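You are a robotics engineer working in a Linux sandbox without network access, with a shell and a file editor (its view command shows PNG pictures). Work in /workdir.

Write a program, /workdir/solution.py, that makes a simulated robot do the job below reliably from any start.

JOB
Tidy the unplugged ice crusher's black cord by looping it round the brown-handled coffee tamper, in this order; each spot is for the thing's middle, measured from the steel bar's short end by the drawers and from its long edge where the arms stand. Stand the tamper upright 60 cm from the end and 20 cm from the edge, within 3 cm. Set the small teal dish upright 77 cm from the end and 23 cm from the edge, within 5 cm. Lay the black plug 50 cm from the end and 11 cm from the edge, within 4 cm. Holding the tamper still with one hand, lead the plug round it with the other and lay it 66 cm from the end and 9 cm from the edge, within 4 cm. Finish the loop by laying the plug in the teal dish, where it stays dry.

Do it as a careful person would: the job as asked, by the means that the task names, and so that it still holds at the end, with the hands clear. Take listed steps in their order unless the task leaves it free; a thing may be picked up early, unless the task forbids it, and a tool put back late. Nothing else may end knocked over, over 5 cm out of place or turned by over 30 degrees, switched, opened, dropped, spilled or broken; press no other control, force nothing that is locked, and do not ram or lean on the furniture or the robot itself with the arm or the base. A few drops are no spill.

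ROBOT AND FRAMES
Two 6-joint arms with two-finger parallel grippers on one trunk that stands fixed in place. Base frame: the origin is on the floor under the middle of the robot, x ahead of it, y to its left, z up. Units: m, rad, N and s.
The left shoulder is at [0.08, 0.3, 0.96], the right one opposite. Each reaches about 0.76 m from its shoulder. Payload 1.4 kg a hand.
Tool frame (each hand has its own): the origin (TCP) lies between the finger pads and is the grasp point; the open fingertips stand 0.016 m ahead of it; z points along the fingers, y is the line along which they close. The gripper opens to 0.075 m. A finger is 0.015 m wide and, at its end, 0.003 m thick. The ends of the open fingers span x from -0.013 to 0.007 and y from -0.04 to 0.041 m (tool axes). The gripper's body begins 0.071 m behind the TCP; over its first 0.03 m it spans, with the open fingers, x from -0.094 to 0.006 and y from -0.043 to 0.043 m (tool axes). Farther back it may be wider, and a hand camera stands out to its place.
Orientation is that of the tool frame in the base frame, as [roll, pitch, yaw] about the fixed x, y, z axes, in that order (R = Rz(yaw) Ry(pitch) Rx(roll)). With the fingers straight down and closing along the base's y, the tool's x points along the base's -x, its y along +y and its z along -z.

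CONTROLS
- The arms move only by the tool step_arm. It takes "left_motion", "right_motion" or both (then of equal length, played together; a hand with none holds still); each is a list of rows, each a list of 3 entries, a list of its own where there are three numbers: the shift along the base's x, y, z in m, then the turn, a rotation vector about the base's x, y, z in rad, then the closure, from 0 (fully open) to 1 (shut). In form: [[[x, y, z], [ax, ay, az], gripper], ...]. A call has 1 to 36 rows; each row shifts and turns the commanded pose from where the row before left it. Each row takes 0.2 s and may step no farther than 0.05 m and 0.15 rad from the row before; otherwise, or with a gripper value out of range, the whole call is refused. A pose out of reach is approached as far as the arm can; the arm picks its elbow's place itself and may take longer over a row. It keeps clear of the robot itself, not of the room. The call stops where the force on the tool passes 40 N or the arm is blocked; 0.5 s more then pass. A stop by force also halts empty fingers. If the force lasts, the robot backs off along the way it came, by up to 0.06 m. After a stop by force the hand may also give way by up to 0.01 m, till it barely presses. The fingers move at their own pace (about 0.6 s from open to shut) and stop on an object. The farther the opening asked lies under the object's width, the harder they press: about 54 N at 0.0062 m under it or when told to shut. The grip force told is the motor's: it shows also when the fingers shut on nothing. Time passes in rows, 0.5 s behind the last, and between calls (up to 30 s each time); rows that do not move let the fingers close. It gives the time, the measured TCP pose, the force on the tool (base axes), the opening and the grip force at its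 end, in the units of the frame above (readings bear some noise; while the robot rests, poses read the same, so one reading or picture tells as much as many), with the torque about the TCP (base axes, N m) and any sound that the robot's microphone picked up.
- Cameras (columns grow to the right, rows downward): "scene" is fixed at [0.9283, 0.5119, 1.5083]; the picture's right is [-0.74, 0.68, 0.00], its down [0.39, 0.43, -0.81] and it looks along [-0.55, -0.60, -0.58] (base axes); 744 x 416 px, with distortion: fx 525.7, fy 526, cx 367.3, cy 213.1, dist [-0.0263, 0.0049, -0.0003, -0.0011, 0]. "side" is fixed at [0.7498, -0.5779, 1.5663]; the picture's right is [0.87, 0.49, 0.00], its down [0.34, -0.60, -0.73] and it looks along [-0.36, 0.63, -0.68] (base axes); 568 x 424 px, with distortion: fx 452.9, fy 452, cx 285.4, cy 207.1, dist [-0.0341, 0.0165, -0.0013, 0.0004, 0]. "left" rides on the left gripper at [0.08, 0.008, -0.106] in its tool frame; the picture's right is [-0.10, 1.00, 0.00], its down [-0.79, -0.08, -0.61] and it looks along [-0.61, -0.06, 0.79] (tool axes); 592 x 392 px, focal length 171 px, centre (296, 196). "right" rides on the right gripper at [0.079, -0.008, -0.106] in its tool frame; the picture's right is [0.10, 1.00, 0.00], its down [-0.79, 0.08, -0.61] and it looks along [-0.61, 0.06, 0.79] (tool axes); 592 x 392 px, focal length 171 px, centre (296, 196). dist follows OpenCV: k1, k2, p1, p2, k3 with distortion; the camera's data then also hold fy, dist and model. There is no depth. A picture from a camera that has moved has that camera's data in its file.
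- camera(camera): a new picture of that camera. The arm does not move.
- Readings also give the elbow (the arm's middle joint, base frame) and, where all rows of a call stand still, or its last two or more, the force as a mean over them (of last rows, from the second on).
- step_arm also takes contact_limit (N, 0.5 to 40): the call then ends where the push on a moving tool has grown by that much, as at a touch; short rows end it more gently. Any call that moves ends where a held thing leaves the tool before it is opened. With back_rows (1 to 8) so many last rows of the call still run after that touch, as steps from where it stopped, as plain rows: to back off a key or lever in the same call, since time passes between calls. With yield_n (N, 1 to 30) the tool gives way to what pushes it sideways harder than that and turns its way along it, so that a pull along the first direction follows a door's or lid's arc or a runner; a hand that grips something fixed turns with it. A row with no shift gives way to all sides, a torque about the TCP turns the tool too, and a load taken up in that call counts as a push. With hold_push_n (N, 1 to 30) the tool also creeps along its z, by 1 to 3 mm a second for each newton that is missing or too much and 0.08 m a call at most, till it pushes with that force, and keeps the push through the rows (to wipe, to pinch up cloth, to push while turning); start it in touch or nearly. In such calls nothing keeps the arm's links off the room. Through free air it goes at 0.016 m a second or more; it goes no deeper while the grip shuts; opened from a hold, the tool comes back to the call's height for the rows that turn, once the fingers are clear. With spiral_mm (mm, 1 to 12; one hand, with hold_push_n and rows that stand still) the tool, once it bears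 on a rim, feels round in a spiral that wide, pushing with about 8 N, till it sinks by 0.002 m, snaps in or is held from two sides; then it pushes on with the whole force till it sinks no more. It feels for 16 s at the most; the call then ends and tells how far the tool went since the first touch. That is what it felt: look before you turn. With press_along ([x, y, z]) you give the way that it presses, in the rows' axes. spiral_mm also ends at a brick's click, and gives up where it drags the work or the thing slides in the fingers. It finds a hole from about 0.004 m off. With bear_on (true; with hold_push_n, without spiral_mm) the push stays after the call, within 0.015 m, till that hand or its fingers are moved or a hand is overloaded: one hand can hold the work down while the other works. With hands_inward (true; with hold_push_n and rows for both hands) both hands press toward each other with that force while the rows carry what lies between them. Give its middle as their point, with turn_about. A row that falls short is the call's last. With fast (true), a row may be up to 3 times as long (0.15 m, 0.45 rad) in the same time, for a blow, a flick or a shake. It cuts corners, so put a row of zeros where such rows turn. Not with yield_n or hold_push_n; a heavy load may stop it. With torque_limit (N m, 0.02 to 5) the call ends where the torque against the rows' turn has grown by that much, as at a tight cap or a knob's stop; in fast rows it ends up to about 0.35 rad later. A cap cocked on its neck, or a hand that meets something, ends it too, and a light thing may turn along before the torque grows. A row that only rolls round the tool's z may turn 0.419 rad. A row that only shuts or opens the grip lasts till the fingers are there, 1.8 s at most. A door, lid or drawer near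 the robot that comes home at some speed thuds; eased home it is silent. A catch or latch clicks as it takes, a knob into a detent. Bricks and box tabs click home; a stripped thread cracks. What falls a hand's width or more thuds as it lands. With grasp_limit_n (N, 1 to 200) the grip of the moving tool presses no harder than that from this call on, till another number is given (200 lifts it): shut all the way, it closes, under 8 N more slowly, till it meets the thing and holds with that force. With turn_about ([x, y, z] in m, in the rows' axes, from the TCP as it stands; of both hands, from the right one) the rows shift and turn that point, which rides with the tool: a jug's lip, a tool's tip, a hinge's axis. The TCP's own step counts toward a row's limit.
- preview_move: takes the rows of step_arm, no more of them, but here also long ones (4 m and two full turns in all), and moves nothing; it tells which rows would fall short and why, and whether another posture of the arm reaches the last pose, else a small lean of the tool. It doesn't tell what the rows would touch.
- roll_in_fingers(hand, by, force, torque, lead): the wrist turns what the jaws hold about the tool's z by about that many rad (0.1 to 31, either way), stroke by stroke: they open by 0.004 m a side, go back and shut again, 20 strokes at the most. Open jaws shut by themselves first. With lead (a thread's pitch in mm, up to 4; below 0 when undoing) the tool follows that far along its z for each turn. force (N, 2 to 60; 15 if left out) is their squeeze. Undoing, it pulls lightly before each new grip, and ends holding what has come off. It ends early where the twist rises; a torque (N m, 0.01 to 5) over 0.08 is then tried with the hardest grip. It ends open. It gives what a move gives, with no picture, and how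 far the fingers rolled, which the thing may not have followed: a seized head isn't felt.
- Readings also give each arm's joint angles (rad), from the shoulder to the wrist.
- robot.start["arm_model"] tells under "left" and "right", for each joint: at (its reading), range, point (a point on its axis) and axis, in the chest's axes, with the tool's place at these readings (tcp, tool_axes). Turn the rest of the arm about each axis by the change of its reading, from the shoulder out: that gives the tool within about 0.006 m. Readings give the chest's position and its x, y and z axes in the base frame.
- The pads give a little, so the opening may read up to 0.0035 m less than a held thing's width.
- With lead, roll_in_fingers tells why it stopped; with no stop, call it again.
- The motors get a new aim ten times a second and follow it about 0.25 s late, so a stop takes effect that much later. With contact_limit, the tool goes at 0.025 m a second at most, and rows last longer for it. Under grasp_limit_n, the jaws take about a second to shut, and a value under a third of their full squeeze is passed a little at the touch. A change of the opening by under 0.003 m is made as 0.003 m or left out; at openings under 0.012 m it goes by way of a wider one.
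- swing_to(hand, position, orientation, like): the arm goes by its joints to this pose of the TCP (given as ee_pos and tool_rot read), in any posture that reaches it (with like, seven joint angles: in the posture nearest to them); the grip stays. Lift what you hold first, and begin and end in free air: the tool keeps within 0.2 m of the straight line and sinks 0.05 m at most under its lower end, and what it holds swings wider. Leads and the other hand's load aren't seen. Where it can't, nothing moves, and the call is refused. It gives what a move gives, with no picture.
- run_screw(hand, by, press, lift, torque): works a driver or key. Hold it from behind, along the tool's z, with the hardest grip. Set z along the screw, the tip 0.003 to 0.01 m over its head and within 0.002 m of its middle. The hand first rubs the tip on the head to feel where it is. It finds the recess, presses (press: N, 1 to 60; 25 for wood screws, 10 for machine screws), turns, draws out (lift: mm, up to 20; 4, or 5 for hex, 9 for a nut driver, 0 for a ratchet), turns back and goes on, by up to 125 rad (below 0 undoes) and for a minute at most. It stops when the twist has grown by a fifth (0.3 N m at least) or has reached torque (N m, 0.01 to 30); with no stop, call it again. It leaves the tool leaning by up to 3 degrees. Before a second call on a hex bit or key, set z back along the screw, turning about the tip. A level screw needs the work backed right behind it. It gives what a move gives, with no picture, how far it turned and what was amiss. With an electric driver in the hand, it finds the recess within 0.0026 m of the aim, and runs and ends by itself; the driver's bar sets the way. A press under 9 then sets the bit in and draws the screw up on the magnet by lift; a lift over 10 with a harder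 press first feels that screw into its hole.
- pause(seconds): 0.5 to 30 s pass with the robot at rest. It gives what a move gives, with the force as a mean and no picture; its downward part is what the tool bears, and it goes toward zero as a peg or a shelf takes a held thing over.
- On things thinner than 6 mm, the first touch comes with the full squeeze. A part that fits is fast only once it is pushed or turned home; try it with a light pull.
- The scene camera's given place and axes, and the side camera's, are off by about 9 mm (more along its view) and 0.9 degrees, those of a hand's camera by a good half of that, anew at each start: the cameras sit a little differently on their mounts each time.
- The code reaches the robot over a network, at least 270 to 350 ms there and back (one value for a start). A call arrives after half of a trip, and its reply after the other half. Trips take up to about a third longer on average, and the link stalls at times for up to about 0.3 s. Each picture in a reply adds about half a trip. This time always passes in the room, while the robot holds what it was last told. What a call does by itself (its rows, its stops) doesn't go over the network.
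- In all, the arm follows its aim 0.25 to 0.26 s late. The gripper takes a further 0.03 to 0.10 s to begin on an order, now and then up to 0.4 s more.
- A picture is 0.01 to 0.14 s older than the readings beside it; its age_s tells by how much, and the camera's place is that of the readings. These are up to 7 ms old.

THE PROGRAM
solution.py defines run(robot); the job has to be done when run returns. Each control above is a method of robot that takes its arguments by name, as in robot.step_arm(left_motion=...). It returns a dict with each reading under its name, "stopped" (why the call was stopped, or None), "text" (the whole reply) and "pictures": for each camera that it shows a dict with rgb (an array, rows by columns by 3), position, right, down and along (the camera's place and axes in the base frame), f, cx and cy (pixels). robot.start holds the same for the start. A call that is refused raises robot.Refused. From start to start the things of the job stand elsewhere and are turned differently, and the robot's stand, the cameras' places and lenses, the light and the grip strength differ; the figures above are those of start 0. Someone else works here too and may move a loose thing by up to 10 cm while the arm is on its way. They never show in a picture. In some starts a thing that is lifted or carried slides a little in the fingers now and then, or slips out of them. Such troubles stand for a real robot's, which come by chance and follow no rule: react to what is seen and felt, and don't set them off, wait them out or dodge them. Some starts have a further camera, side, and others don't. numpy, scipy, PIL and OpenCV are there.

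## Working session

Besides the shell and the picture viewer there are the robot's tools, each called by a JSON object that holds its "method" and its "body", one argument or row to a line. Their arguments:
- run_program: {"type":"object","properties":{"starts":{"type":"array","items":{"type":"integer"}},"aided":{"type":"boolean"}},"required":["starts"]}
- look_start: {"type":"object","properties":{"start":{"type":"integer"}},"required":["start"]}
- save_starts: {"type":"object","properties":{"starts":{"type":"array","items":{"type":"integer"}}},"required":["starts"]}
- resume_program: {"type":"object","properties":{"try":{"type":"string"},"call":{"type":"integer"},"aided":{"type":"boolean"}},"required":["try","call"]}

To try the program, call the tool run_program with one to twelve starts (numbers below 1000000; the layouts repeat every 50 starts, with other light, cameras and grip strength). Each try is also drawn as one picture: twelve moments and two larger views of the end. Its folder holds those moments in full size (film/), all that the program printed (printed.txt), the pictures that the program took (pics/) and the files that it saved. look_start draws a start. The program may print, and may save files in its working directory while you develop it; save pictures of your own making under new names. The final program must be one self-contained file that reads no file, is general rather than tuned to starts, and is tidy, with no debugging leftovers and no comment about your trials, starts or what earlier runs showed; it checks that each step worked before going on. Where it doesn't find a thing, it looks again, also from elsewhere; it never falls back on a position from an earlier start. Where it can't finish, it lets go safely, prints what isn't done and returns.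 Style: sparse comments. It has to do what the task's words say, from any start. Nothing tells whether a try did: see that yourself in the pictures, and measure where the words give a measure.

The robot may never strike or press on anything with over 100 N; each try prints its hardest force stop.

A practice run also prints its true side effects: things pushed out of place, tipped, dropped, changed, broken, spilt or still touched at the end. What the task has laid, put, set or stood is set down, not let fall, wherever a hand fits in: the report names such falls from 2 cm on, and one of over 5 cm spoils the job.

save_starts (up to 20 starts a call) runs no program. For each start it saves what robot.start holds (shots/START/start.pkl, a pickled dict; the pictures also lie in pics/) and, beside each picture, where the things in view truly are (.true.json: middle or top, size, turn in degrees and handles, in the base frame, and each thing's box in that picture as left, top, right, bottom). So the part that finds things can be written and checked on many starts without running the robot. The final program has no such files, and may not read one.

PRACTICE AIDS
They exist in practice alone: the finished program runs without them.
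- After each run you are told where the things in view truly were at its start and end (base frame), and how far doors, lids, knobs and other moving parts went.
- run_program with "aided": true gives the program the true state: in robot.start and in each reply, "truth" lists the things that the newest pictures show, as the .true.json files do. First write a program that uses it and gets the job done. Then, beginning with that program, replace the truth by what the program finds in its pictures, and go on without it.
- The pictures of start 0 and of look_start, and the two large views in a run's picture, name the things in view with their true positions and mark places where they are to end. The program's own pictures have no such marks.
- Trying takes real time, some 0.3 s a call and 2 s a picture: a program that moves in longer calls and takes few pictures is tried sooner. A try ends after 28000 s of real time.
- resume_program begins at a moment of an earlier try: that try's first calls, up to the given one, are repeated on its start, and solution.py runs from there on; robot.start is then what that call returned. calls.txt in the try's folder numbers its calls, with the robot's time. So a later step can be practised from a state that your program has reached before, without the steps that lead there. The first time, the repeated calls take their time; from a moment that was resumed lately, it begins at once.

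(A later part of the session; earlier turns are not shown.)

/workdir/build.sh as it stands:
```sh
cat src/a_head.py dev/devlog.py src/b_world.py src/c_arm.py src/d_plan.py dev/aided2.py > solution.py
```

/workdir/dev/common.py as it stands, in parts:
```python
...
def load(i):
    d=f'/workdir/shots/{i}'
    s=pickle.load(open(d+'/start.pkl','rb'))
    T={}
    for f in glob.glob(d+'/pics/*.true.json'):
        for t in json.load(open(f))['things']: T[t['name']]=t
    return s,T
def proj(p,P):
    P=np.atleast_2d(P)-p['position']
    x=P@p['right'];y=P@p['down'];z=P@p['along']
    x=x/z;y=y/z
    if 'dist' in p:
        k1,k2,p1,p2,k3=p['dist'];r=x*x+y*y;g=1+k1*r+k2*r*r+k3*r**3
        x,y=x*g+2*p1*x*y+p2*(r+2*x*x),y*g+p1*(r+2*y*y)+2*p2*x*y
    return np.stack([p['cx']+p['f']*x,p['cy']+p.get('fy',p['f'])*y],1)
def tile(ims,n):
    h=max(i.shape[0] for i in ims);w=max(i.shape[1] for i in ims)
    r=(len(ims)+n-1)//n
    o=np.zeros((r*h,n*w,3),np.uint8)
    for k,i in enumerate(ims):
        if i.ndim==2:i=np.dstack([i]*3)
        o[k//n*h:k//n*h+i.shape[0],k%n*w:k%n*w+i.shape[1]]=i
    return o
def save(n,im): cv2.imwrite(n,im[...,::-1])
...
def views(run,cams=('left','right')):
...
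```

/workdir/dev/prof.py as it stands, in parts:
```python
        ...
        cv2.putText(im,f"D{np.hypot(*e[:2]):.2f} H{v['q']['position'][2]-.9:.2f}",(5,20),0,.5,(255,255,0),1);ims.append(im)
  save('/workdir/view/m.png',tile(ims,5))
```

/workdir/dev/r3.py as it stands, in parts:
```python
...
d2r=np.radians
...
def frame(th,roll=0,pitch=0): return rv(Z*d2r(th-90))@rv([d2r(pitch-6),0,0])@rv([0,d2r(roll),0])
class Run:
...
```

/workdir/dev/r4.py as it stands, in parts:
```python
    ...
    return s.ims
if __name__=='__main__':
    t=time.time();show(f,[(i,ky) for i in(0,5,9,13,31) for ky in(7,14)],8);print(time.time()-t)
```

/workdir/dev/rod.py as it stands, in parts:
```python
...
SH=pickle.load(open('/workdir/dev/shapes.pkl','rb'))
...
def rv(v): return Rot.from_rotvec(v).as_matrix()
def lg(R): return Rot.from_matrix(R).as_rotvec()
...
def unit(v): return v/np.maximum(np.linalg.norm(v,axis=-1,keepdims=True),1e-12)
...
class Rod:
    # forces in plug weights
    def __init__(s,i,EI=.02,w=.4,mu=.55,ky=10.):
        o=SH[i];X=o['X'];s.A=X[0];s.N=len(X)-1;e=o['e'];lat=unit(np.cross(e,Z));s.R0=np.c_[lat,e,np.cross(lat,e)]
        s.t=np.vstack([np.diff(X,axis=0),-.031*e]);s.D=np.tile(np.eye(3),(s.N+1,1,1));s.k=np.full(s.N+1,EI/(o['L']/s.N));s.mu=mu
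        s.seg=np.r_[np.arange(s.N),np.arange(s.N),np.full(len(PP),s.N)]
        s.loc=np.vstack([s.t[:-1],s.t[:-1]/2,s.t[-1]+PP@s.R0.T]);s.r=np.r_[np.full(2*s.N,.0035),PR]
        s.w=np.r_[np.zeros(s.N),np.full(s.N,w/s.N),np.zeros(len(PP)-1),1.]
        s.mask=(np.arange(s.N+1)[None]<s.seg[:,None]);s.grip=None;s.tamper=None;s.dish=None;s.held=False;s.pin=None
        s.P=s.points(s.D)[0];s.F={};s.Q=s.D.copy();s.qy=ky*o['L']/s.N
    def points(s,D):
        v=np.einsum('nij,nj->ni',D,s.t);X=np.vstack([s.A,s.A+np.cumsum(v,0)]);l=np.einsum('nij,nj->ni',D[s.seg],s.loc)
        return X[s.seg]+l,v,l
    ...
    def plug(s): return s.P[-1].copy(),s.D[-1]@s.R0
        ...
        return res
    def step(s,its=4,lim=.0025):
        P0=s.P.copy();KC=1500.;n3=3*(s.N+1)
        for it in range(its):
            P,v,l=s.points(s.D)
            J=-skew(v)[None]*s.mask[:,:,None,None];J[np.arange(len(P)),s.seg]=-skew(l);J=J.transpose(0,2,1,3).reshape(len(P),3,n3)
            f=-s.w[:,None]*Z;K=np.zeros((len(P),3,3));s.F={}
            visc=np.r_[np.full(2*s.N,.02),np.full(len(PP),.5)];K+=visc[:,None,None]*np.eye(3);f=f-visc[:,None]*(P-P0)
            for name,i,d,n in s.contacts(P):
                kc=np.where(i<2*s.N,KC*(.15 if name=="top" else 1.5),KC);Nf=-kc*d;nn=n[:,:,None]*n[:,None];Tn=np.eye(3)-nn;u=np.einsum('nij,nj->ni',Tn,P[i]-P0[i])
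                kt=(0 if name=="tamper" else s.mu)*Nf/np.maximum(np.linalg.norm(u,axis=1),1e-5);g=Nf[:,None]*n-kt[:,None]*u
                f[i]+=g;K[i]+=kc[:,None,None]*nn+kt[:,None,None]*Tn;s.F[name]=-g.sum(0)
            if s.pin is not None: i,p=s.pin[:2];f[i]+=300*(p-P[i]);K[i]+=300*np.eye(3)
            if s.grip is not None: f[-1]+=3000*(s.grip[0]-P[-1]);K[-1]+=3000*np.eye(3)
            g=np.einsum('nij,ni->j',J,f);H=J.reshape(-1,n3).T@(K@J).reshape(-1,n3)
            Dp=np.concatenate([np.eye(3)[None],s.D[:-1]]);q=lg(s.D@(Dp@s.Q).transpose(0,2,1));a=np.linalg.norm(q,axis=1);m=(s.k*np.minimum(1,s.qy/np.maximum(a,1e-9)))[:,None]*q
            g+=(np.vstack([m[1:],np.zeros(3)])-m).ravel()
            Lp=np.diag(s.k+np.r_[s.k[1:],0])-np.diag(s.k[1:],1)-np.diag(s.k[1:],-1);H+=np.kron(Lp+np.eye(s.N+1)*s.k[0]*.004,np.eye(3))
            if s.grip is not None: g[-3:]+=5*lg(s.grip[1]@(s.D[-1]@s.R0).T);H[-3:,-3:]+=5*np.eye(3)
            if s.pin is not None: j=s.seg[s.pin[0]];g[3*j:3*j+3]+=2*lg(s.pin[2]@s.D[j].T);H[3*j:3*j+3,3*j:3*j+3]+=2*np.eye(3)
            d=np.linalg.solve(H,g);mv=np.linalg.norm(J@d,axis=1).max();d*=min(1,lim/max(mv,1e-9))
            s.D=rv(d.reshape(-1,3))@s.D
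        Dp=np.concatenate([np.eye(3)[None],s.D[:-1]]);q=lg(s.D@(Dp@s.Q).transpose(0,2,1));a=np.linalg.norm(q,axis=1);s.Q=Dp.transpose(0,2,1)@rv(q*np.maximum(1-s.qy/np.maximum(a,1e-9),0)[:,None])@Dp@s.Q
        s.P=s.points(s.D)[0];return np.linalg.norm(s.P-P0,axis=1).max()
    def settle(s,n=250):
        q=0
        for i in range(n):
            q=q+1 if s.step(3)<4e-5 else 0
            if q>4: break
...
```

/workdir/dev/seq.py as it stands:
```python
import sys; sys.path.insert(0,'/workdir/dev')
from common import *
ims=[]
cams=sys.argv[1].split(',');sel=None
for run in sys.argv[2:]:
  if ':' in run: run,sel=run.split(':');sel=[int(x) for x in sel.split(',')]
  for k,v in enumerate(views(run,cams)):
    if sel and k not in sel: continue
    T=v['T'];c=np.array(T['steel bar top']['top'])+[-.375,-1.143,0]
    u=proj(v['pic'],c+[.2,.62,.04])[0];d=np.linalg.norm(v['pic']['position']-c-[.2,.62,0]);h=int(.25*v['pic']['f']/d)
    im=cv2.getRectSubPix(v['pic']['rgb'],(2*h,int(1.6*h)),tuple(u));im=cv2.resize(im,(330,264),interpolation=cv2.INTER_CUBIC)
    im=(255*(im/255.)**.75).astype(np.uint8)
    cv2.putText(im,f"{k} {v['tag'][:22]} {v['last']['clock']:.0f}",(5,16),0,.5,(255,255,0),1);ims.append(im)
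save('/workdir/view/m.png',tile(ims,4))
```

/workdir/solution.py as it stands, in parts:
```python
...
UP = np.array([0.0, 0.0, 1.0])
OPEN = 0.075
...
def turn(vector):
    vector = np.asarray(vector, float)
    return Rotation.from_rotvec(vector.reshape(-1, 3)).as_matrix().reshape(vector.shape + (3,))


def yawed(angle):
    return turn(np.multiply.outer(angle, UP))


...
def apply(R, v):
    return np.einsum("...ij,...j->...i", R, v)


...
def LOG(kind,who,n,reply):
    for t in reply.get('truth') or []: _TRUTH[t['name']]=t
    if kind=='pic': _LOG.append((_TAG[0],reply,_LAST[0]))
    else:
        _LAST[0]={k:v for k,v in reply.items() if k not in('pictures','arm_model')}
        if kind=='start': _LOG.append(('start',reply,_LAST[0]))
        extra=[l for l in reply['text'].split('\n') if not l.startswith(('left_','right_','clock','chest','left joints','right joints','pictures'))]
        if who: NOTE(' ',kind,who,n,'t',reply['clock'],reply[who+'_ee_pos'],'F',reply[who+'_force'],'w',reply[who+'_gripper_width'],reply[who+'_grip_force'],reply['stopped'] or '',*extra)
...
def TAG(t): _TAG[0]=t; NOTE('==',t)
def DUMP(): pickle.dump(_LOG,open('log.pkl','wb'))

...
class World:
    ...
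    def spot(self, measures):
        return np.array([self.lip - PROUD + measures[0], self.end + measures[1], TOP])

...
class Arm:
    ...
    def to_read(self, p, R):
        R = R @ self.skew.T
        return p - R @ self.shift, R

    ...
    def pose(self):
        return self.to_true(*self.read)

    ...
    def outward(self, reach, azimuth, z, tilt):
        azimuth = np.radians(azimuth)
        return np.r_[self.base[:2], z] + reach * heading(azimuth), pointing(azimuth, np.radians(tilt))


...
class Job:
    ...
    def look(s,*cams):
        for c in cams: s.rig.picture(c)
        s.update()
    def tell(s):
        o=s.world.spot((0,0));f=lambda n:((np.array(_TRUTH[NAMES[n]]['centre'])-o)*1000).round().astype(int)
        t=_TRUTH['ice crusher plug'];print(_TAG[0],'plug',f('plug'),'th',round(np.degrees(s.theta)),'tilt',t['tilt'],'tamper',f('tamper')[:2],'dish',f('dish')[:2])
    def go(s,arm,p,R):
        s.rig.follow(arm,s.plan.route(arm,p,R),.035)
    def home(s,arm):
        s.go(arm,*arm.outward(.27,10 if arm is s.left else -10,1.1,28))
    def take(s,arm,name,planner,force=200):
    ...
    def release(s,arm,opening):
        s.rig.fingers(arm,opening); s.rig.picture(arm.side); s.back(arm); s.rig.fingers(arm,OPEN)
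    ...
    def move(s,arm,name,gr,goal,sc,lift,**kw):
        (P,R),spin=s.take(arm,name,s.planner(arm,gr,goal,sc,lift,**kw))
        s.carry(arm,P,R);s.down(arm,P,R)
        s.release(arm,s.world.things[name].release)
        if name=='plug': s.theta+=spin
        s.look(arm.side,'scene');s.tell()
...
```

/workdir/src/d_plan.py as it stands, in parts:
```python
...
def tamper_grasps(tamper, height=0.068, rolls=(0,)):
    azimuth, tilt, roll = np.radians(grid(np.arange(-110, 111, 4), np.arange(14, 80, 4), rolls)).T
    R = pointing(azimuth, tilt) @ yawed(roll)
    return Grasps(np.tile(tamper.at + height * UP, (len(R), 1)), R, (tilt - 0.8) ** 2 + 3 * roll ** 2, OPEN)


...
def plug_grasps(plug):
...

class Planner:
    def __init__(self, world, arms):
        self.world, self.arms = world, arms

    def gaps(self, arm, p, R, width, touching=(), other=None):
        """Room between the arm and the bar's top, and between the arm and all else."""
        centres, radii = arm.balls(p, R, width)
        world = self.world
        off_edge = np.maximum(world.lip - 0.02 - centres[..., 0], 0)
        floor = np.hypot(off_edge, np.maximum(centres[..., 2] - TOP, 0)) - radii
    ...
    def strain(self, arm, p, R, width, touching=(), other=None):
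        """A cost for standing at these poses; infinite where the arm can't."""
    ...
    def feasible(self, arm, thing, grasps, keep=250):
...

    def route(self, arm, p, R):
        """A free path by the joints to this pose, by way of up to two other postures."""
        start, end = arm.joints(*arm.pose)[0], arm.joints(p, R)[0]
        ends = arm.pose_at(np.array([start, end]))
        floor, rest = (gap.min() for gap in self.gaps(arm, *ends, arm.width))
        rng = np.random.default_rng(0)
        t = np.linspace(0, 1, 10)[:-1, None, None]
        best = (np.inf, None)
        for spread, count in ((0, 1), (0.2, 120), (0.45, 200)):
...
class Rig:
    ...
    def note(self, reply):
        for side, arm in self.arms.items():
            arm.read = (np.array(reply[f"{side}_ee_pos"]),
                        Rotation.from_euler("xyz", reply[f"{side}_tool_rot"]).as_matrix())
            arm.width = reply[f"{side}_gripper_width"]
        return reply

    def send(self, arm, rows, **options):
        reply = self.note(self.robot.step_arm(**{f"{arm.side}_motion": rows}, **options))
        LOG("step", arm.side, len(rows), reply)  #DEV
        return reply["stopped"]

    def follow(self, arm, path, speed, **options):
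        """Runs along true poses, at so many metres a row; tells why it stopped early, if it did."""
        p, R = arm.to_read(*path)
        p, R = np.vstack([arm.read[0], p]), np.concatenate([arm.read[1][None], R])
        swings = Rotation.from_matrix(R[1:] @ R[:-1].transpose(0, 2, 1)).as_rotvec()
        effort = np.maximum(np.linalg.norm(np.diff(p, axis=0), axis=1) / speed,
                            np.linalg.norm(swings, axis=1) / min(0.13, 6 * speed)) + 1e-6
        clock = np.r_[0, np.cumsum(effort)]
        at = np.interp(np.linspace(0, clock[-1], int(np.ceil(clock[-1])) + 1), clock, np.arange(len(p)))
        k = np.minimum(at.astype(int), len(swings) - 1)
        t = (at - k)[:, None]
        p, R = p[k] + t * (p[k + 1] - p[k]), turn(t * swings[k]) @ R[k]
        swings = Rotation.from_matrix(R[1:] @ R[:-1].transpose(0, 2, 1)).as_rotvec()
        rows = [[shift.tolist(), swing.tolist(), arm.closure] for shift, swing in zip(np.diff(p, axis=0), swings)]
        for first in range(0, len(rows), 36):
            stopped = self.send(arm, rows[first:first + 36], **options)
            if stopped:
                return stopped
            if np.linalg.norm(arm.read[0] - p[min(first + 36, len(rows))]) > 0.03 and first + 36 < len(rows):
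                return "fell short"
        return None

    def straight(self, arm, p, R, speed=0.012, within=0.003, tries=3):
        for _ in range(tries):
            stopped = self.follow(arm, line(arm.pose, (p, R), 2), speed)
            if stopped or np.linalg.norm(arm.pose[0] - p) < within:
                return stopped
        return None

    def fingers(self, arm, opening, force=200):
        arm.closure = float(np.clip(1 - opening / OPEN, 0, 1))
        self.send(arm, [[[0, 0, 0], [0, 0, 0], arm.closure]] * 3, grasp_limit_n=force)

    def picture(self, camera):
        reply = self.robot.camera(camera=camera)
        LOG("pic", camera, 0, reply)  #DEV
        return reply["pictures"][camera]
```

View /workdir/view/m.png

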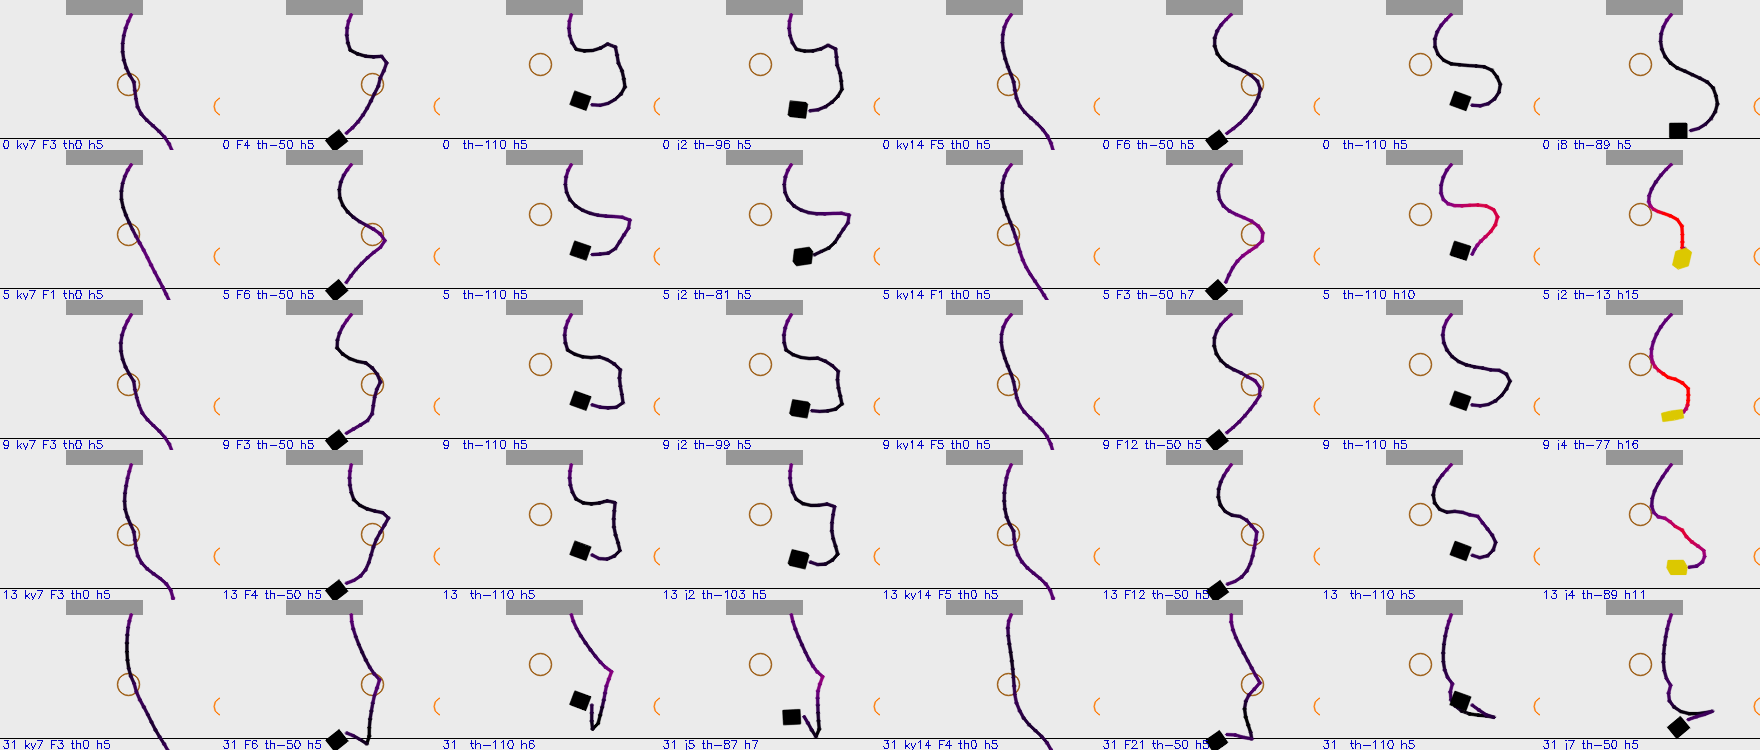

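```bash
cd /workdir && python - <<'E'
s=open('src/d_plan.py').read()
a=s.index("    def follow(self, arm, path");b=s.index("    def straight(self")
s=s[:a]+'''    def together(self, paths, speed, **options):
        """Runs arms along true poses in step, at so many metres a row; tells why it stopped early, if it did."""
        knots, effort = {}, 1e-6
        for arm, path in paths.items():
            p, R = arm.to_read(*path)
            p, R = np.vstack([arm.read[0], p]), np.concatenate([arm.read[1][None], R])
            knots[arm] = p, R, swings(R)
            effort = np.maximum(effort, np.maximum(np.linalg.norm(np.diff(p, axis=0), axis=1) / speed,
                                                   np.linalg.norm(swings(R), axis=1) / min(0.13, 6 * speed)))
        clock = np.r_[0, np.cumsum(effort)]
        at = np.interp(np.linspace(0, clock[-1], int(np.ceil(clock[-1])) + 1), clock, np.arange(len(clock)))
        k = np.minimum(at.astype(int), len(effort) - 1)
        t = (at - k)[:, None]
        rows, aims = {}, {}
        for arm, (p, R, swing) in knots.items():
            aims[arm] = p[k] + t * (p[k + 1] - p[k])
            rows[arm] = [[shift.tolist(), swung.tolist(), arm.closure]
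                         for shift, swung in zip(np.diff(aims[arm], axis=0), swings(turn(t * swing[k]) @ R[k]))]
        for first in range(0, len(at) - 1, 36):
            stopped = self.send({arm: rows[arm][first:first + 36] for arm in rows}, **options)
            if stopped:
                return stopped
            if first + 37 < len(at) and any(np.linalg.norm(arm.read[0] - aims[arm][first + 36]) > 0.03 for arm in rows):
                return "fell short"
        return None

    def follow(self, arm, path, speed, **options):
        return self.together({arm: path}, speed, **options)

'''+s[b:]
s=s.replace('''    def send(self, arm, rows, **options):
        reply = self.note(self.robot.step_arm(**{f"{arm.side}_motion": rows}, **options))
        LOG("step", arm.side, len(rows), reply)  #DEV
''','''    def send(self, rows, **options):
        reply = self.note(self.robot.step_arm(**{f"{arm.side}_motion": rows[arm] for arm in rows}, **options))
        for arm in rows: LOG("step", arm.side, len(rows[arm]), reply)  #DEV
''')
s=s.replace("self.send(arm, [[[0, 0, 0], [0, 0, 0], arm.closure]] * 3, grasp_limit_n=force)","self.send({arm: [[[0, 0, 0], [0, 0, 0], arm.closure]] * 3}, grasp_limit_n=force)")
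s=s.replace('''class Planner:
''','''def swings(R):
    return Rotation.from_matrix(R[1:] @ R[:-1].transpose(0, 2, 1)).as_rotvec()


class Planner:
''')
s=s.replace('''    def route(self, arm, p, R):''','''    def lead(self, arm, thing, grasps, track, wishes, weights, mates=None, keep=80):
        """The cheapest grasp and turns that take the thing along a track, as (cost, path, spins), or None."""
        grasps = grasps[np.unique(np.linspace(0, len(grasps.p) - 1, keep).astype(int))] if len(grasps.p) else grasps
        spins = np.radians(np.arange(-300, 181, 10))
        spun = yawed(spins)
        offsets, R = apply(spun, (grasps.p - thing.at)[:, None]), spun @ grasps.R[:, None]
        total = np.where(spins == 0, grasps.cost[:, None], np.inf)
        moves, trace = np.arange(-3, 4), []
        for k, at in enumerate(track[1:], 1):
            options = np.stack([ndimage.shift(np.minimum(total, 1e6), (0, m), order=0, cval=1e6) + 0.01 * m * m
                                for m in moves])
            trace.append(moves[options.argmin(0)])
            total = options.min(0) + weights[k] * (spins - wishes[k]) ** 2
            live = total < min(1e5, total.min() + 25)
            total[~live] = np.inf
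            total[live] += 0.3 * self.strain(arm, at + offsets[live], R[live], thing.held, (thing.name,),
                                             mates and (mates[0][k], mates[1][k]))
        if not np.isfinite(total).any():
            return None
        i, j = np.unravel_index(total.argmin(), total.shape)
        index = [j]
        for moved in reversed(trace):
            index.insert(0, index[0] - moved[i, index[0]])
        return total.min(), (track + offsets[i, index], R[i, index]), spins[index]

    def route(self, arm, p, R):''')
open('src/d_plan.py','w').write(s)
E
cat > dev/exp3.py <<'E'
def dense(rows,step=.025):
    rows=np.array(rows,float);out=[rows[0]];marks=[0]
    for a,b in zip(rows,rows[1:]):
        n=int(np.ceil(max(np.linalg.norm(b[:3]-a[:3])/step,abs(b[3]-a[3])/20,np.linalg.norm(b[5:7]-a[5:7])/step,1)))
        out+=[a+(b-a)*t for t in np.linspace(0,1,n+1)[1:]];marks.append(len(out)-1)
    return np.array(out),marks
class Exp(Job):
    def rec(s,tag):
        TAG(tag);s.look('scene');s.rig.picture('side' if s.side else 'left');s.tell()
    def run(s):
        w=s.world;L,A=s.left,s.right;s.side='side' in s.rig.robot.start['pictures']
        for a in(L,A):
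            s.rig.straight(a,a.pose[0]*[1,1,0]+[0,0,max(.97,a.pose[0][2])],a.pose[1],.03,tries=1); s.go(a,*a.outward(.3,-10 if a is L else 0,1.11,30))
        s.look('left','right');o=w.spot((0,0))
        if s.theta>np.radians(100):
            s.move(A,'plug',plug_grasps,w.spot((.06,.42)),lambda sp:.5*(s.theta+sp+.3)**2,(.012,.012));s.rec('pre')
        # x y z theta weight tamper
        way=[(-.07,.40,.02,15,.2,.13,.68),(-.065,.42,.02,0,.2,.13,.54),(-.02,.53,.015,-30,.3,.12,.48),(.02,.53,.015,-50,.3,.13,.50),
             (.08,.48,.012,-70,.3,.2,.6),(.19,.45,.012,-90,.3,.2,.6),(.11,.5,.012,-60,.3,.2,.6),(.11,.5,0,-60,.3,.2,.6)]
        D,marks=dense(way);T=o+np.c_[D[:,5:7],np.full(len(D),.004)]
        def tplan(th):
            pre=np.linspace(th.at+.006*UP,T[0],6);tr=np.vstack([th.at,pre,T[1:]]);z=np.zeros(len(tr));pl=w.things.pop('plug')
            g=s.plan.feasible(L,th,tamper_grasps(th));r=s.plan.lead(L,th,g,tr,z,z);w.things['plug']=pl
            return r and (r[0],r[1],r[2][-1]),OPEN
        (PL,RL),_=s.take(L,'tamper',tplan);s.held['tamper']=1;tam=w.things.pop('tamper');s.rig.straight(L,PL[1],RL[1]);ML=PL[6:],RL[6:]
        def pplan(th):
            pre,_=dense([(*(th.at-o),np.degrees(s.theta),0,0,0),(*(th.at-o+.02*UP),np.degrees(s.theta),0,0,0),way[0][:5]+(0,0)]);pre[:-1,4]=0
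            E=np.vstack([pre[:1],pre[:-1],D]);s.n0=len(pre);m=[np.concatenate([np.repeat(x[:1],s.n0,0),y]) for x,y in zip((PL[1:],RL[1:]),ML)]
            g=s.plan.feasible(A,th,plug_grasps(th));r=s.plan.lead(A,th,g,o+E[:,:3],np.radians(E[:,3])-s.theta,E[:,4],m)
            if r: s.ths=s.theta+r[2][s.n0:];print('thetas',np.degrees(s.ths[marks]).round())
            return r and (r[0],r[1],r[2][-1]),OPEN
        (P,R),_=s.take(A,'plug',pplan);n0=s.n0
        s.rig.follow(A,(P[1:n0+1],R[1:n0+1]),.012);s.rig.follow(L,(PL[1:7],RL[1:7]),.012);s.theta=s.ths[0];s.rec('out');P,R=P[n0:],R[n0:]
        for a,b in zip(marks,marks[1:]):
            k=slice(a+1,b+1);st=s.rig.together({A:(P[k],R[k]),L:(ML[0][k],ML[1][k])},.008);s.theta=s.ths[b]
            if st: print(st)
            s.rec(f'w{b}')
        s.release(A,.06);s.rec('free');s.rig.straight(L,L.pose[0]-.006*UP,L.pose[1],tries=1);s.release(L,OPEN);s.home(L);s.home(A);s.rec('end');s.look('left','right')
def run(robot):
    try: Exp(robot).run()
    except Trouble as e: print('TROUBLE',e)
    finally: DUMP()
E
sh build.sh && cat dev/exp3.py >> solution.py && python -c "
import sys; sys.path.insert(0,'dev')
from common import *
import collections
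d=collections.defaultdict(list)
for i in range(50):
    s,T=load(i);d[tuple(np.round(T['steel bar top']['top'][:2],2))].append(i)
for k in sorted(d): print(np.array(k),d[k])
"
```

```text
[0.68 0.4 ] [1, 2]
[0.68 0.45] [49]
[0.73 0.4 ] [7, 17, 27]
[0.73 0.45] [6, 9, 11, 13, 18, 22, 23, 26, 29, 30, 34, 35, 40, 43, 48]
[0.73 0.5 ] [24, 38, 42]
[0.78 0.4 ] [4, 15, 16, 20, 36, 37, 39, 41, 44, 47]
[0.78 0.45] [5, 10, 12, 14, 28, 32, 33]
[0.78 0.5 ] [3, 8, 19, 21, 25, 31, 46]
[0.83 0.45] [0, 45]
```

{"method": "run_program", "body": {
  "starts": [9,13,31],
  "aided": true
}}

```text
start 9: the program ran to its end; ended at 107 s after 72 calls; force stops 0; side effects: none; picture: runs/014_start9/film.png
truly, at the start (base frame, m): coffee tamper middle [0.464, 0.089, 0.944], turned 176.0 degrees; steel bar top top [0.73, 0.45, 0.9], turned -90.0 degrees; olive dish middle [0.41, 0.3, 0.918], turned 99.0 degrees; ice crusher plug middle [0.515, -0.277, 0.921], turned -179.0 degrees; copper jigger middle [0.45, -0.4, 0.943], turned 90.0 degrees; ice crusher cord middle [0.562, -0.123, 0.915]; spoon drawer middle [0.573, -0.4, 0.722], slid to 0.0 (shut 0.0, open 0.46); ice maker flap middle [0.341, 0.665, 0.671], turned to -0.0 degrees (shut 0.0, open 95.0); juice cupboard door middle [0.36, 0.139, 0.474], turned to 0.0 degrees (shut 0.0, open 105.0)
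truly, at the end (base frame, m): coffee tamper middle [0.554, -0.099, 0.944], turned 155.0 degrees; steel bar top top [0.73, 0.45, 0.9], turned -90.0 degrees; olive dish middle [0.41, 0.3, 0.918], turned 99.0 degrees; ice crusher plug middle [0.431, -0.163, 0.921], turned 93.0 degrees; copper jigger middle [0.45, -0.4, 0.943], turned 90.0 degrees; ice crusher cord middle [0.571, -0.197, 0.921]; teaspoon middle [0.442, -0.275, 0.692], turned -78.0 degrees
truly, parts that move: spoon drawer slides from 0 (shut) to 460 (open) mm: 0 at the start, 0 to 0 on the way, 0 at the end; ice maker flap turns from 0 (shut) to 95 (open) degrees: -0 at the start, -0 to -0 on the way, -0 at the end; juice cupboard door turns from 0 (shut) to 105 (open) degrees: 0 at the start, 0 to 0 on the way, 0 at the end; ice crusher hopper drawer slides from 0 (shut) to 170 (open) mm: 0 at the start, 0 to 0 on the way, 0 at the end
moved far tamper
thetas [11. 11. 41. 41. -9. 21.  1. 11.]
out plug [-67 403  40] th 20 tilt 20 tamper [131 686] dish [ 55 993]
w6 plug [-73 415  37] th 20 tilt 22 tamper [136 542] dish [ 55 993]
w11 plug [-24 513  35] th 48 tilt 24 tamper [125 482] dish [ 55 993]
w13 plug [-23 514  36] th 48 tilt 24 tamper [125 482] dish [ 55 993]
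w18 plug [ 80 496  42] th 4 tilt 18 tamper [183 565] dish [ 55 993]
w23 plug [184 453  34] th 29 tilt 22 tamper [195 588] dish [ 55 993]
w27 plug [120 503  36] th 11 tilt 21 tamper [196 591] dish [ 55 993]
w28 plug [105 503  27] th 20 tilt 21 tamper [198 594] dish [ 55 993]
free plug [ 76 530  21] th 3 tilt 54 tamper [198 594] dish [ 55 993]
end plug [ 76 530  21] th 3 tilt 54 tamper [199 594] dish [ 55 993]

start 13: the program ran to its end; ended at 106 s after 70 calls; force stops 0; side effects: none; picture: runs/014_start13/film.png
truly, at the start (base frame, m): coffee tamper middle [0.454, -0.014, 0.944], turned -166.0 degrees; steel bar top top [0.73, 0.45, 0.9], turned -90.0 degrees; olive dish middle [0.459, 0.226, 0.918], turned -86.0 degrees; ice crusher plug middle [0.578, -0.263, 0.921], turned 135.0 degrees; copper jigger middle [0.45, -0.4, 0.943], turned 90.0 degrees; spoon drawer middle [0.573, -0.4, 0.722], slid to 0.0 (shut 0.0, open 0.46); ice crusher cord middle [0.617, -0.126, 0.916]; ice maker flap middle [0.341, 0.665, 0.671], turned to -0.0 degrees (shut 0.0, open 95.0); juice cupboard door middle [0.36, 0.139, 0.474], turned to 0.0 degrees (shut 0.0, open 105.0)
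truly, at the end (base frame, m): coffee tamper middle [0.556, -0.094, 0.944], turned -136.0 degrees; steel bar top top [0.73, 0.45, 0.9], turned -90.0 degrees; olive dish middle [0.459, 0.226, 0.918], turned -86.0 degrees; ice crusher plug middle [0.42, -0.221, 0.92], turned 120.0 degrees; copper jigger middle [0.45, -0.4, 0.943], turned 90.0 degrees; ice crusher cord middle [0.573, -0.151, 0.923]; teaspoon middle [0.442, -0.275, 0.692], turned -78.0 degrees
truly, parts that move: spoon drawer slides from 0 (shut) to 460 (open) mm: 0 at the start, 0 to 0 on the way, 0 at the end; ice maker flap turns from 0 (shut) to 95 (open) degrees: -0 at the start, -0 to -0 on the way, -0 at the end; juice cupboard door turns from 0 (shut) to 105 (open) degrees: 0 at the start, 0 to 0 on the way, 0 at the end; ice crusher hopper drawer slides from 0 (shut) to 170 (open) mm: 0 at the start, 0 to 0 on the way, 0 at the end
thetas [15.  5. 35. 65. 15. 25. 35. 35.]
out plug [-58 402  43] th 3 tilt 7 tamper [126 679] dish [104 919]
w6 plug [-58 417  39] th -7 tilt 6 tamper [139 549] dish [104 919]
w11 plug [-17 523  40] th 18 tilt 9 tamper [126 489] dish [104 919]
w13 plug [ 20 531  30] th 51 tilt 8 tamper [127 490] dish [104 919]
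w18 plug [ 84 489  39] th 2 tilt 9 tamper [193 593] dish [104 919]
w23 plug [197 451  40] th 9 tilt 8 tamper [201 599] dish [104 919]
w27 plug [118 497  31] th 20 tilt 10 tamper [201 599] dish [104 919]
w28 plug [114 499  23] th 20 tilt 9 tamper [202 599] dish [104 919]
free plug [ 65 472  20] th 30 tilt 21 tamper [202 599] dish [104 919]
end plug [ 65 472  20] th 30 tilt 21 tamper [201 599] dish [104 919]

start 31: the program ran to its end; ended at 39 s after 33 calls; force stops 0; side effects: none; picture: runs/014_start31/film.png
truly, at the start (base frame, m): coffee tamper middle [0.533, 0.015, 0.944], turned 73.0 degrees; steel bar top top [0.78, 0.5, 0.9], turned -90.0 degrees; olive dish middle [0.513, 0.263, 0.918], turned 63.0 degrees; ice crusher plug middle [0.688, -0.127, 0.921], turned -91.0 degrees; copper jigger middle [0.5, -0.35, 0.943], turned 90.0 degrees; spoon drawer middle [0.623, -0.35, 0.722], slid to 0.0 (shut 0.0, open 0.46); juice carton middle [0.515, 0.288, 0.596], turned -92.0 degrees; juice carton middle [0.512, 0.378, 0.596], turned -89.0 degrees; juice carton middle [0.512, 0.171, 0.596], turned -93.0 degrees; ice crusher cord middle [0.62, -0.066, 0.914]; juice cupboard door middle [0.41, 0.189, 0.474], turned to 0.0 degrees (shut 0.0, open 105.0)
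truly, at the end (base frame, m): coffee tamper middle [0.533, 0.015, 0.944], turned 73.0 degrees; steel bar top top [0.78, 0.5, 0.9], turned -90.0 degrees; olive dish middle [0.513, 0.263, 0.918], turned 63.0 degrees; ice crusher plug middle [0.485, -0.216, 0.92], turned -173.0 degrees; copper jigger middle [0.5, -0.35, 0.943], turned 90.0 degrees; ice crusher cord middle [0.577, -0.074, 0.913]; teaspoon middle [0.492, -0.225, 0.692], turned -78.0 degrees; spoon drawer middle [0.623, -0.35, 0.722], slid to 0.0 (shut 0.0, open 0.46); ice crusher middle [0.845, -0.05, 1.06], turned 90.0 degrees; fork middle [0.504, -0.463, 0.696], turned -108.0 degrees; lid middle [0.512, 0.171, 0.711], turned -93.0 degrees; lid middle [0.512, 0.378, 0.711], turned -89.0 degrees
truly, parts that move: spoon drawer slides from 0 (shut) to 460 (open) mm: 0 at the start, 0 to 0 on the way, 0 at the end; juice cupboard door turns from 0 (shut) to 105 (open) degrees: 0 at the start, 0 to 0 on the way, 0 at the end; ice crusher hopper drawer slides from 0 (shut) to 170 (open) mm: 0 at the start, 0 to 0 on the way, 0 at the end
 plug [ 80 427  20] th 97 tilt 21 tamper [128 658] dish [108 906]
pre plug [ 80 427  20] th 97 tilt 21 tamper [128 658] dish [108 906]
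TROUBLE no plan tamper
```

```bash
cd /workdir && python - <<'E'
s=open('dev/seq.py').read()
s=s.replace("c+[.2,.62,.04]","c+[.14,.52,.04]").replace("save('/workdir/view/m.png',tile(ims,4))","save('/workdir/view/m.png',tile(ims,5))").replace("(330,264)","(300,240)")
open('dev/seq.py','w').write(s)
E
python dev/seq.py scene,side 014_start9:3,5,7,11,13,15,19,21,20,22 014_start13:3,5,7,11,13,15,19,21,20,22
```

```text
(no output)
```

View /workdir/view/m.png

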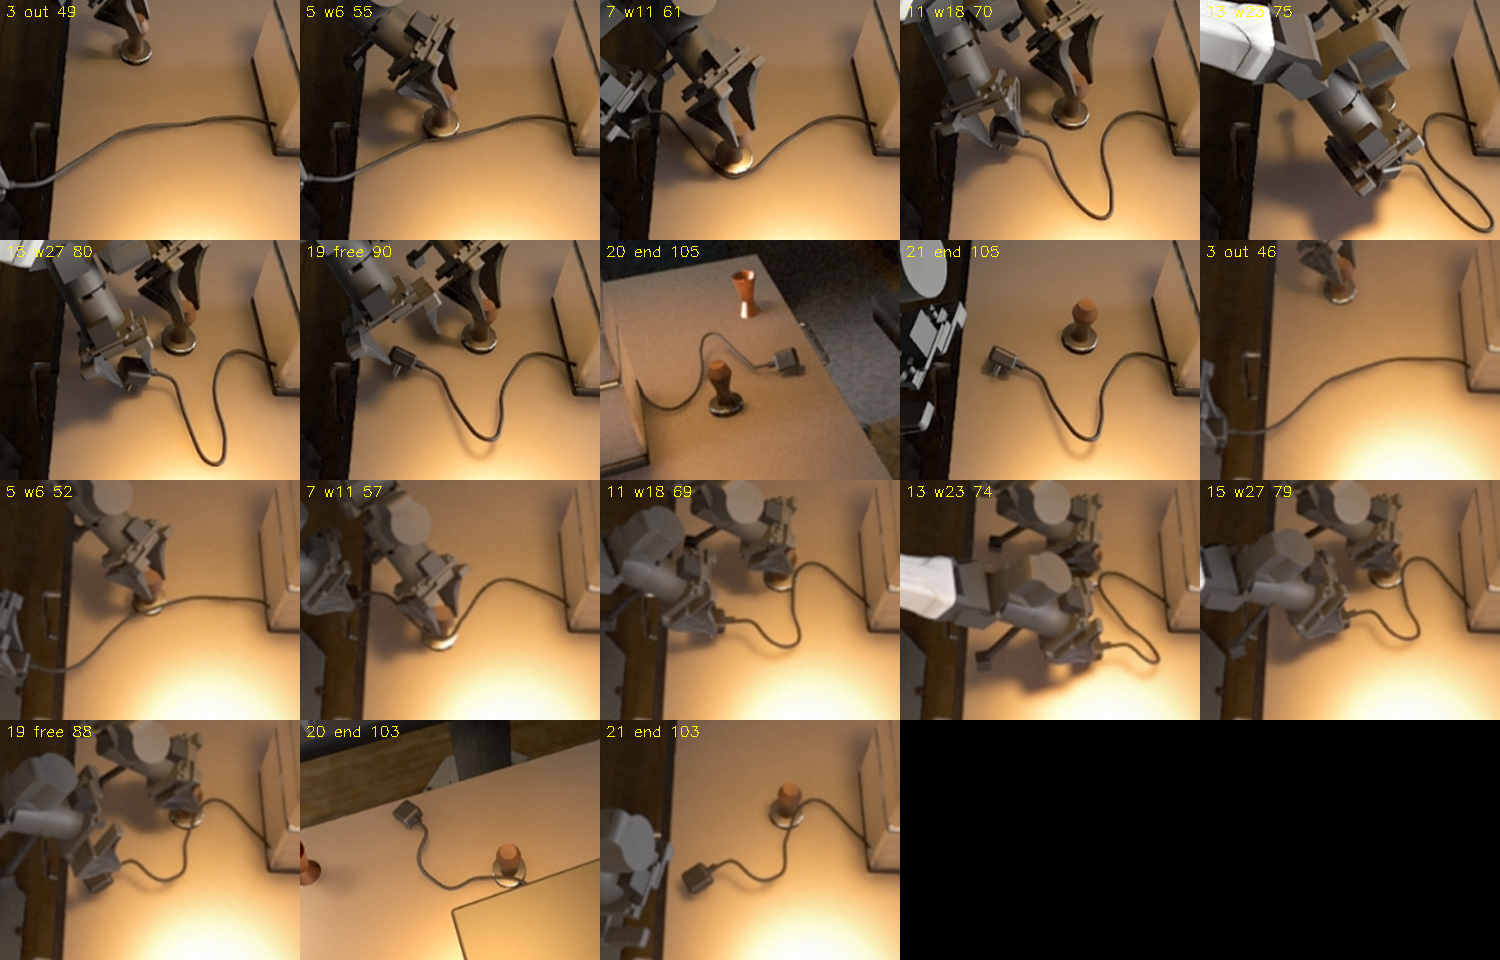

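```bash
cd /workdir/dev && python - <<'E'
s=open('rod.py').read()
s=s.replace("def __init__(s,i,EI=.02,w=.4,mu=.55,ky=10.):","def __init__(s,i,EI=.02,w=.4,mu=.55,ky=10.,gj=1.,kt=None,hard=0.,L=None):")
s=s.replace("o=SH[i];X=o['X'];","o=SH[i];X=o['X'];s.gj=gj;s.hard=hard;s.ty=(kt or ky)*o['L']/(len(X)-1);")
a=s.index("            Dp=np.concatenate([np.eye(3)[None],s.D[:-1]]);q=lg(");b=s.index("            if s.grip is not None: g[-3:]")
s=s[:a]+"""            m,_,Kj=s.joint();g+=(np.vstack([m[1:],np.zeros(3)])-m).ravel()
            B=np.zeros((s.N+1,3,s.N+1,3));ii=np.arange(s.N+1);B[ii,:,ii]=Kj+np.concatenate([Kj[1:],np.zeros((1,3,3))])+np.eye(3)*s.k[0]*.004;B[ii[1:],:,ii[:-1]]=B[ii[:-1],:,ii[1:]]=-Kj[1:];H+=B.reshape(n3,n3)
"""+s[b:]
a=s.index("        Dp=np.concatenate([np.eye(3)[None],s.D[:-1]]);q=lg(");b=s.index("        s.P=s.points(s.D)[0];return")
s=s[:a]+"        _,ex,_=s.joint();Dp=np.concatenate([np.eye(3)[None],s.D[:-1]]);s.Q=Dp.transpose(0,2,1)@rv(ex)@Dp@s.Q\n"+s[b:]
s=s.replace("    def step(s,","""    def joint(s):
        Dp=np.concatenate([np.eye(3)[None],s.D[:-1]]);q=lg(s.D@(Dp@s.Q).transpose(0,2,1));t=unit(np.einsum('nij,nj->ni',s.D,s.t))
        back=s.hard*np.einsum('nij,nj->ni',Dp,lg(s.Q)) if s.hard else 0
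        e=q-back;tw=(e*t).sum(1,keepdims=True)*t;be=e-tw
        a=np.sqrt((tw**2).sum(1)/s.ty**2+(be**2).sum(1)/s.qy**2)[:,None];ex=e*np.maximum(1-1/np.maximum(a,1e-9),0)/(1+s.hard)
        Kj=s.k[:,None,None]*(np.eye(3)+(s.gj-1)*t[:,:,None]*t[:,None])
        return np.einsum('nij,nj->ni',Kj,q-ex),ex,Kj
    def step(s,""")
open('rod.py','w').write(s)
E
cat > r5.py <<'E'
from r3 import *
from common import views,proj
import itertools
def data(run):
    V=views(run,('scene','side'));out=[];o=np.array(V[0]['T']['steel bar top']['top'])+[-.375,-1.143,0]
    L=pickle.load(open(f'/workdir/runs/{run}/log.pkl','rb'))
    Rh=lambda l:Rot.from_euler('xyz',l['right_tool_rot']).as_matrix()
    g=[e for e in L if e[2].get('right_grip_force',0)>20][0][2];y0=V[0]['T']['ice crusher plug']['yaw']
    for v in V:
        if v['cam']=='side' and v['tag'][0] in 'owf' :
            T=v['T'];c=T['ice crusher cord'];p=T['ice crusher plug'];R=Rh(v['last'])@Rh(g).T@frame(y0-90)
            R=rv(Z*((d2r(p['yaw'])-np.arctan2(R[1,0],R[0,0])+np.pi/2)%np.pi-np.pi/2))@R
            out.append(dict(tag=v['tag'],p=np.array(p['centre'])-o,R=R,t=(np.array(T['coffee tamper']['centre'])-o)[:2],m=np.array(c['centre'])-o,C=np.array(c['corners'])-o,top=c['top_z']-.9,pic=v['pic'],o=o,tilt=p['tilt'],yaw=p['yaw']))
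    return out
DATA={i:data(f'014_start{i}') for i in(9,13)}
def replay(i,draw=False,**k):
    s=Run(i,**k);r=s.r;r.move(r.plug[0]+.02*Z);err=[];ims=[]
    for d in DATA[i]:
        if d['tag']=='free': r.grip=None;r.settle();p,R=r.plug;pe=np.linalg.norm((p-.0095*R[:,2]-d['p'])[:2]);fin=(p*1000).round(),round(np.degrees(np.arccos(R[2,2]))),round(np.degrees(np.arctan2(R[1,1],R[0,1])))
        else:
            p0,R0=r.grip;p=d['p']+.0095*d['R'][:,2];w=lg(d['R']@R0.T);t0=d['t'] if r.tamper is None else r.tamper;n=int(max(np.linalg.norm(p-p0)/.003,np.linalg.norm(d['t']-t0)/.002,np.linalg.norm(w)/.04,4))
            for t in np.linspace(0,1,n+1)[1:]: r.grip=(p0+t*(p-p0),rv(w*t)@R0);r.tamper=None if d['tag']=='out' else t0+t*(d['t']-t0);r.step()
            r.tamper=d['t'];r.settle(20)
        X=r.X;F=np.vstack([X,r.P[r.N:2*r.N]]);e=np.r_[np.linalg.norm(F[:,None]-d['C'],axis=-1).min(0)*.6,X.mean(0)-d['m'],X[:,2].max()-d['top']];err.append((e**2).sum())
        if draw:
            im=d['pic']['rgb'].copy();off=proj(d['pic'],d['o']+np.r_[d['t'],.044])[0];u=proj(d['pic'],X+d['o']);cv2.polylines(im,[u.astype(np.int32)],False,(0,255,0),1,16)
            for q in proj(d['pic'],d['C']+d['o']): cv2.circle(im,tuple(q.astype(int)),2,(255,0,255),-1)
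            c=proj(d['pic'],d['o']+[.14,.5,.03])[0];ims.append(cv2.resize(cv2.getRectSubPix(im,(260,200),tuple(c)),None,fx=1,fy=1))
    return ims if draw else (np.sqrt(np.mean(err))*1000,pe*1000,fin)
def f(k): return k,[replay(i,**k) for i in DATA]
if __name__=='__main__':
    print([(d[-1]['p']*1000).round().tolist()+[d[-1]['tilt'],d[-1]['yaw']-90] for d in DATA.values()])
    ks=[dict(EI=EI,ky=ky,gj=gj,hard=h) for EI in(.015,.03) for ky in(7,11,16,24) for gj in(.2,.7) for h in(0,.15)]
    with Pool(2) as p: out=p.map(f,ks)
    out.sort(key=lambda o:sum(x[0] for x in o[1]))
    for k,o in out[:14]: print(k,[(round(a),round(b),c[0].tolist(),c[1],c[2]) for a,b,c in o])
E
export OMP_NUM_THREADS=1 OPENBLAS_NUM_THREADS=1; time python r5.py
```

```text
[[76.0, 530.0, 21.0, 54, 3.0], [65.0, 472.0, 20.0, 21, 30.0]]
{'EI': 0.03, 'ky': 7, 'gj': 0.7, 'hard': 0.15} [(24, 34, [88.0, 498.0, 31.0], 4, -15), (34, 33, [95.0, 484.0, 31.0], 8, 6)]
{'EI': 0.015, 'ky': 7, 'gj': 0.7, 'hard': 0.15} [(25, 40, [101.0, 500.0, 31.0], 4, -12), (37, 52, [110.0, 496.0, 31.0], 5, 4)]
{'EI': 0.015, 'ky': 11, 'gj': 0.7, 'hard': 0} [(27, 37, [103.0, 504.0, 31.0], 8, 1), (55, 38, [88.0, 494.0, 22.0], 52, 12)]
{'EI': 0.03, 'ky': 11, 'gj': 0.7, 'hard': 0} [(32, 33, [88.0, 499.0, 30.0], 5, 9), (57, 48, [88.0, 515.0, 26.0], 54, 22)]
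{'EI': 0.03, 'ky': 7, 'gj': 0.2, 'hard': 0} [(35, 39, [105.0, 504.0, 31.0], 1, 18), (64, 45, [95.0, 500.0, 27.0], 37, -7)]
{'EI': 0.015, 'ky': 11, 'gj': 0.2, 'hard': 0} [(35, 38, [100.0, 501.0, 31.0], 11, 17), (63, 39, [85.0, 503.0, 24.0], 52, 5)]
{'EI': 0.015, 'ky': 7, 'gj': 0.2, 'hard': 0} [(35, 40, [106.0, 504.0, 30.0], 4, 18), (65, 61, [126.0, 491.0, 27.0], 31, 9)]
{'EI': 0.015, 'ky': 11, 'gj': 0.2, 'hard': 0.15} [(37, 57, [90.0, 467.0, 24.0], 87, -18), (66, 52, [111.0, 497.0, 31.0], 1, 13)]
{'EI': 0.015, 'ky': 7, 'gj': 0.7, 'hard': 0} [(40, 38, [107.0, 509.0, 30.0], 14, 15), (65, 55, [114.0, 496.0, 31.0], 3, -7)]
{'EI': 0.015, 'ky': 16, 'gj': 0.2, 'hard': 0} [(41, 57, [92.0, 467.0, 23.0], 88, -20), (66, 50, [107.0, 497.0, 31.0], 8, 24)]
{'EI': 0.03, 'ky': 7, 'gj': 0.7, 'hard': 0} [(41, 38, [105.0, 506.0, 30.0], 8, 6), (67, 52, [111.0, 495.0, 31.0], 6, -5)]
{'EI': 0.015, 'ky': 7, 'gj': 0.2, 'hard': 0.15} [(42, 37, [87.0, 494.0, 25.0], 42, 25), (67, 62, [129.0, 483.0, 26.0], 43, 12)]
{'EI': 0.03, 'ky': 16, 'gj': 0.2, 'hard': 0} [(43, 52, [84.0, 470.0, 24.0], 87, -15), (67, 40, [101.0, 487.0, 31.0], 5, 27)]
{'EI': 0.03, 'ky': 7, 'gj': 0.2, 'hard': 0.15} [(44, 38, [87.0, 493.0, 24.0], 45, 30), (66, 48, [103.0, 497.0, 30.0], 20, -2)]
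real	0m38.101s
user	1m13.915s
sys	0m0.108s
```

```bash
cd /workdir/dev && cat > r6.py <<'E'
from r5 import *
if __name__=='__main__':
    ks=[dict(EI=EI,ky=ky,gj=gj,hard=h) for EI in(.025,.05) for ky in(4,7,10) for gj in(.7,1.5) for h in(.07,.15,.3,.6)]
    with Pool(2) as p: out=p.map(f,ks)
    out.sort(key=lambda o:sum(x[0] for x in o[1]))
    for k,o in out[:10]: print(k,[(round(a),round(b),c[0].tolist(),c[1],c[2]) for a,b,c in o])
    save('/workdir/view/m.png',tile([im for i in DATA for im in [replay(i,True,**out[0][0])[k] for k in(0,2,4,5,7,8)]],6))
E
export OMP_NUM_THREADS=1 OPENBLAS_NUM_THREADS=1; time python r6.py
```

```text
{'EI': 0.05, 'ky': 10, 'gj': 0.7, 'hard': 0.07} [(22, 14, [69.0, 517.0, 31.0], 2, -13), (15, 13, [52.0, 479.0, 31.0], 9, 25)]
{'EI': 0.05, 'ky': 10, 'gj': 1.5, 'hard': 0.07} [(20, 36, [51.0, 506.0, 31.0], 9, -10), (17, 7, [73.0, 471.0, 32.0], 11, 29)]
{'EI': 0.025, 'ky': 10, 'gj': 1.5, 'hard': 0.07} [(20, 28, [83.0, 503.0, 30.0], 6, -14), (24, 17, [79.0, 480.0, 31.0], 9, 25)]
{'EI': 0.025, 'ky': 10, 'gj': 0.7, 'hard': 0.07} [(23, 33, [94.0, 503.0, 31.0], 1, -10), (23, 30, [82.0, 491.0, 28.0], 29, 16)]
{'EI': 0.025, 'ky': 7, 'gj': 1.5, 'hard': 0.15} [(26, 35, [82.0, 496.0, 30.0], 6, -7), (25, 49, [108.0, 495.0, 31.0], 4, -2)]
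{'EI': 0.05, 'ky': 7, 'gj': 1.5, 'hard': 0.07} [(20, 34, [75.0, 497.0, 30.0], 5, -3), (35, 13, [70.0, 484.0, 31.0], 2, 13)]
{'EI': 0.05, 'ky': 4, 'gj': 1.5, 'hard': 0.07} [(21, 40, [99.0, 497.0, 30.0], 4, 5), (35, 54, [113.0, 497.0, 31.0], 1, -2)]
{'EI': 0.025, 'ky': 10, 'gj': 1.5, 'hard': 0.15} [(27, 29, [70.0, 503.0, 31.0], 4, -14), (29, 20, [84.0, 478.0, 31.0], 9, 19)]
{'EI': 0.05, 'ky': 7, 'gj': 1.5, 'hard': 0.15} [(30, 51, [55.0, 484.0, 30.0], 6, 4), (26, 35, [95.0, 488.0, 31.0], 5, 1)]
{'EI': 0.025, 'ky': 4, 'gj': 1.5, 'hard': 0.07} [(21, 41, [105.0, 500.0, 30.0], 4, 4), (36, 53, [112.0, 497.0, 31.0], 1, 1)]
real	1m29.227s
user	2m33.877s
sys	0m0.149s
```

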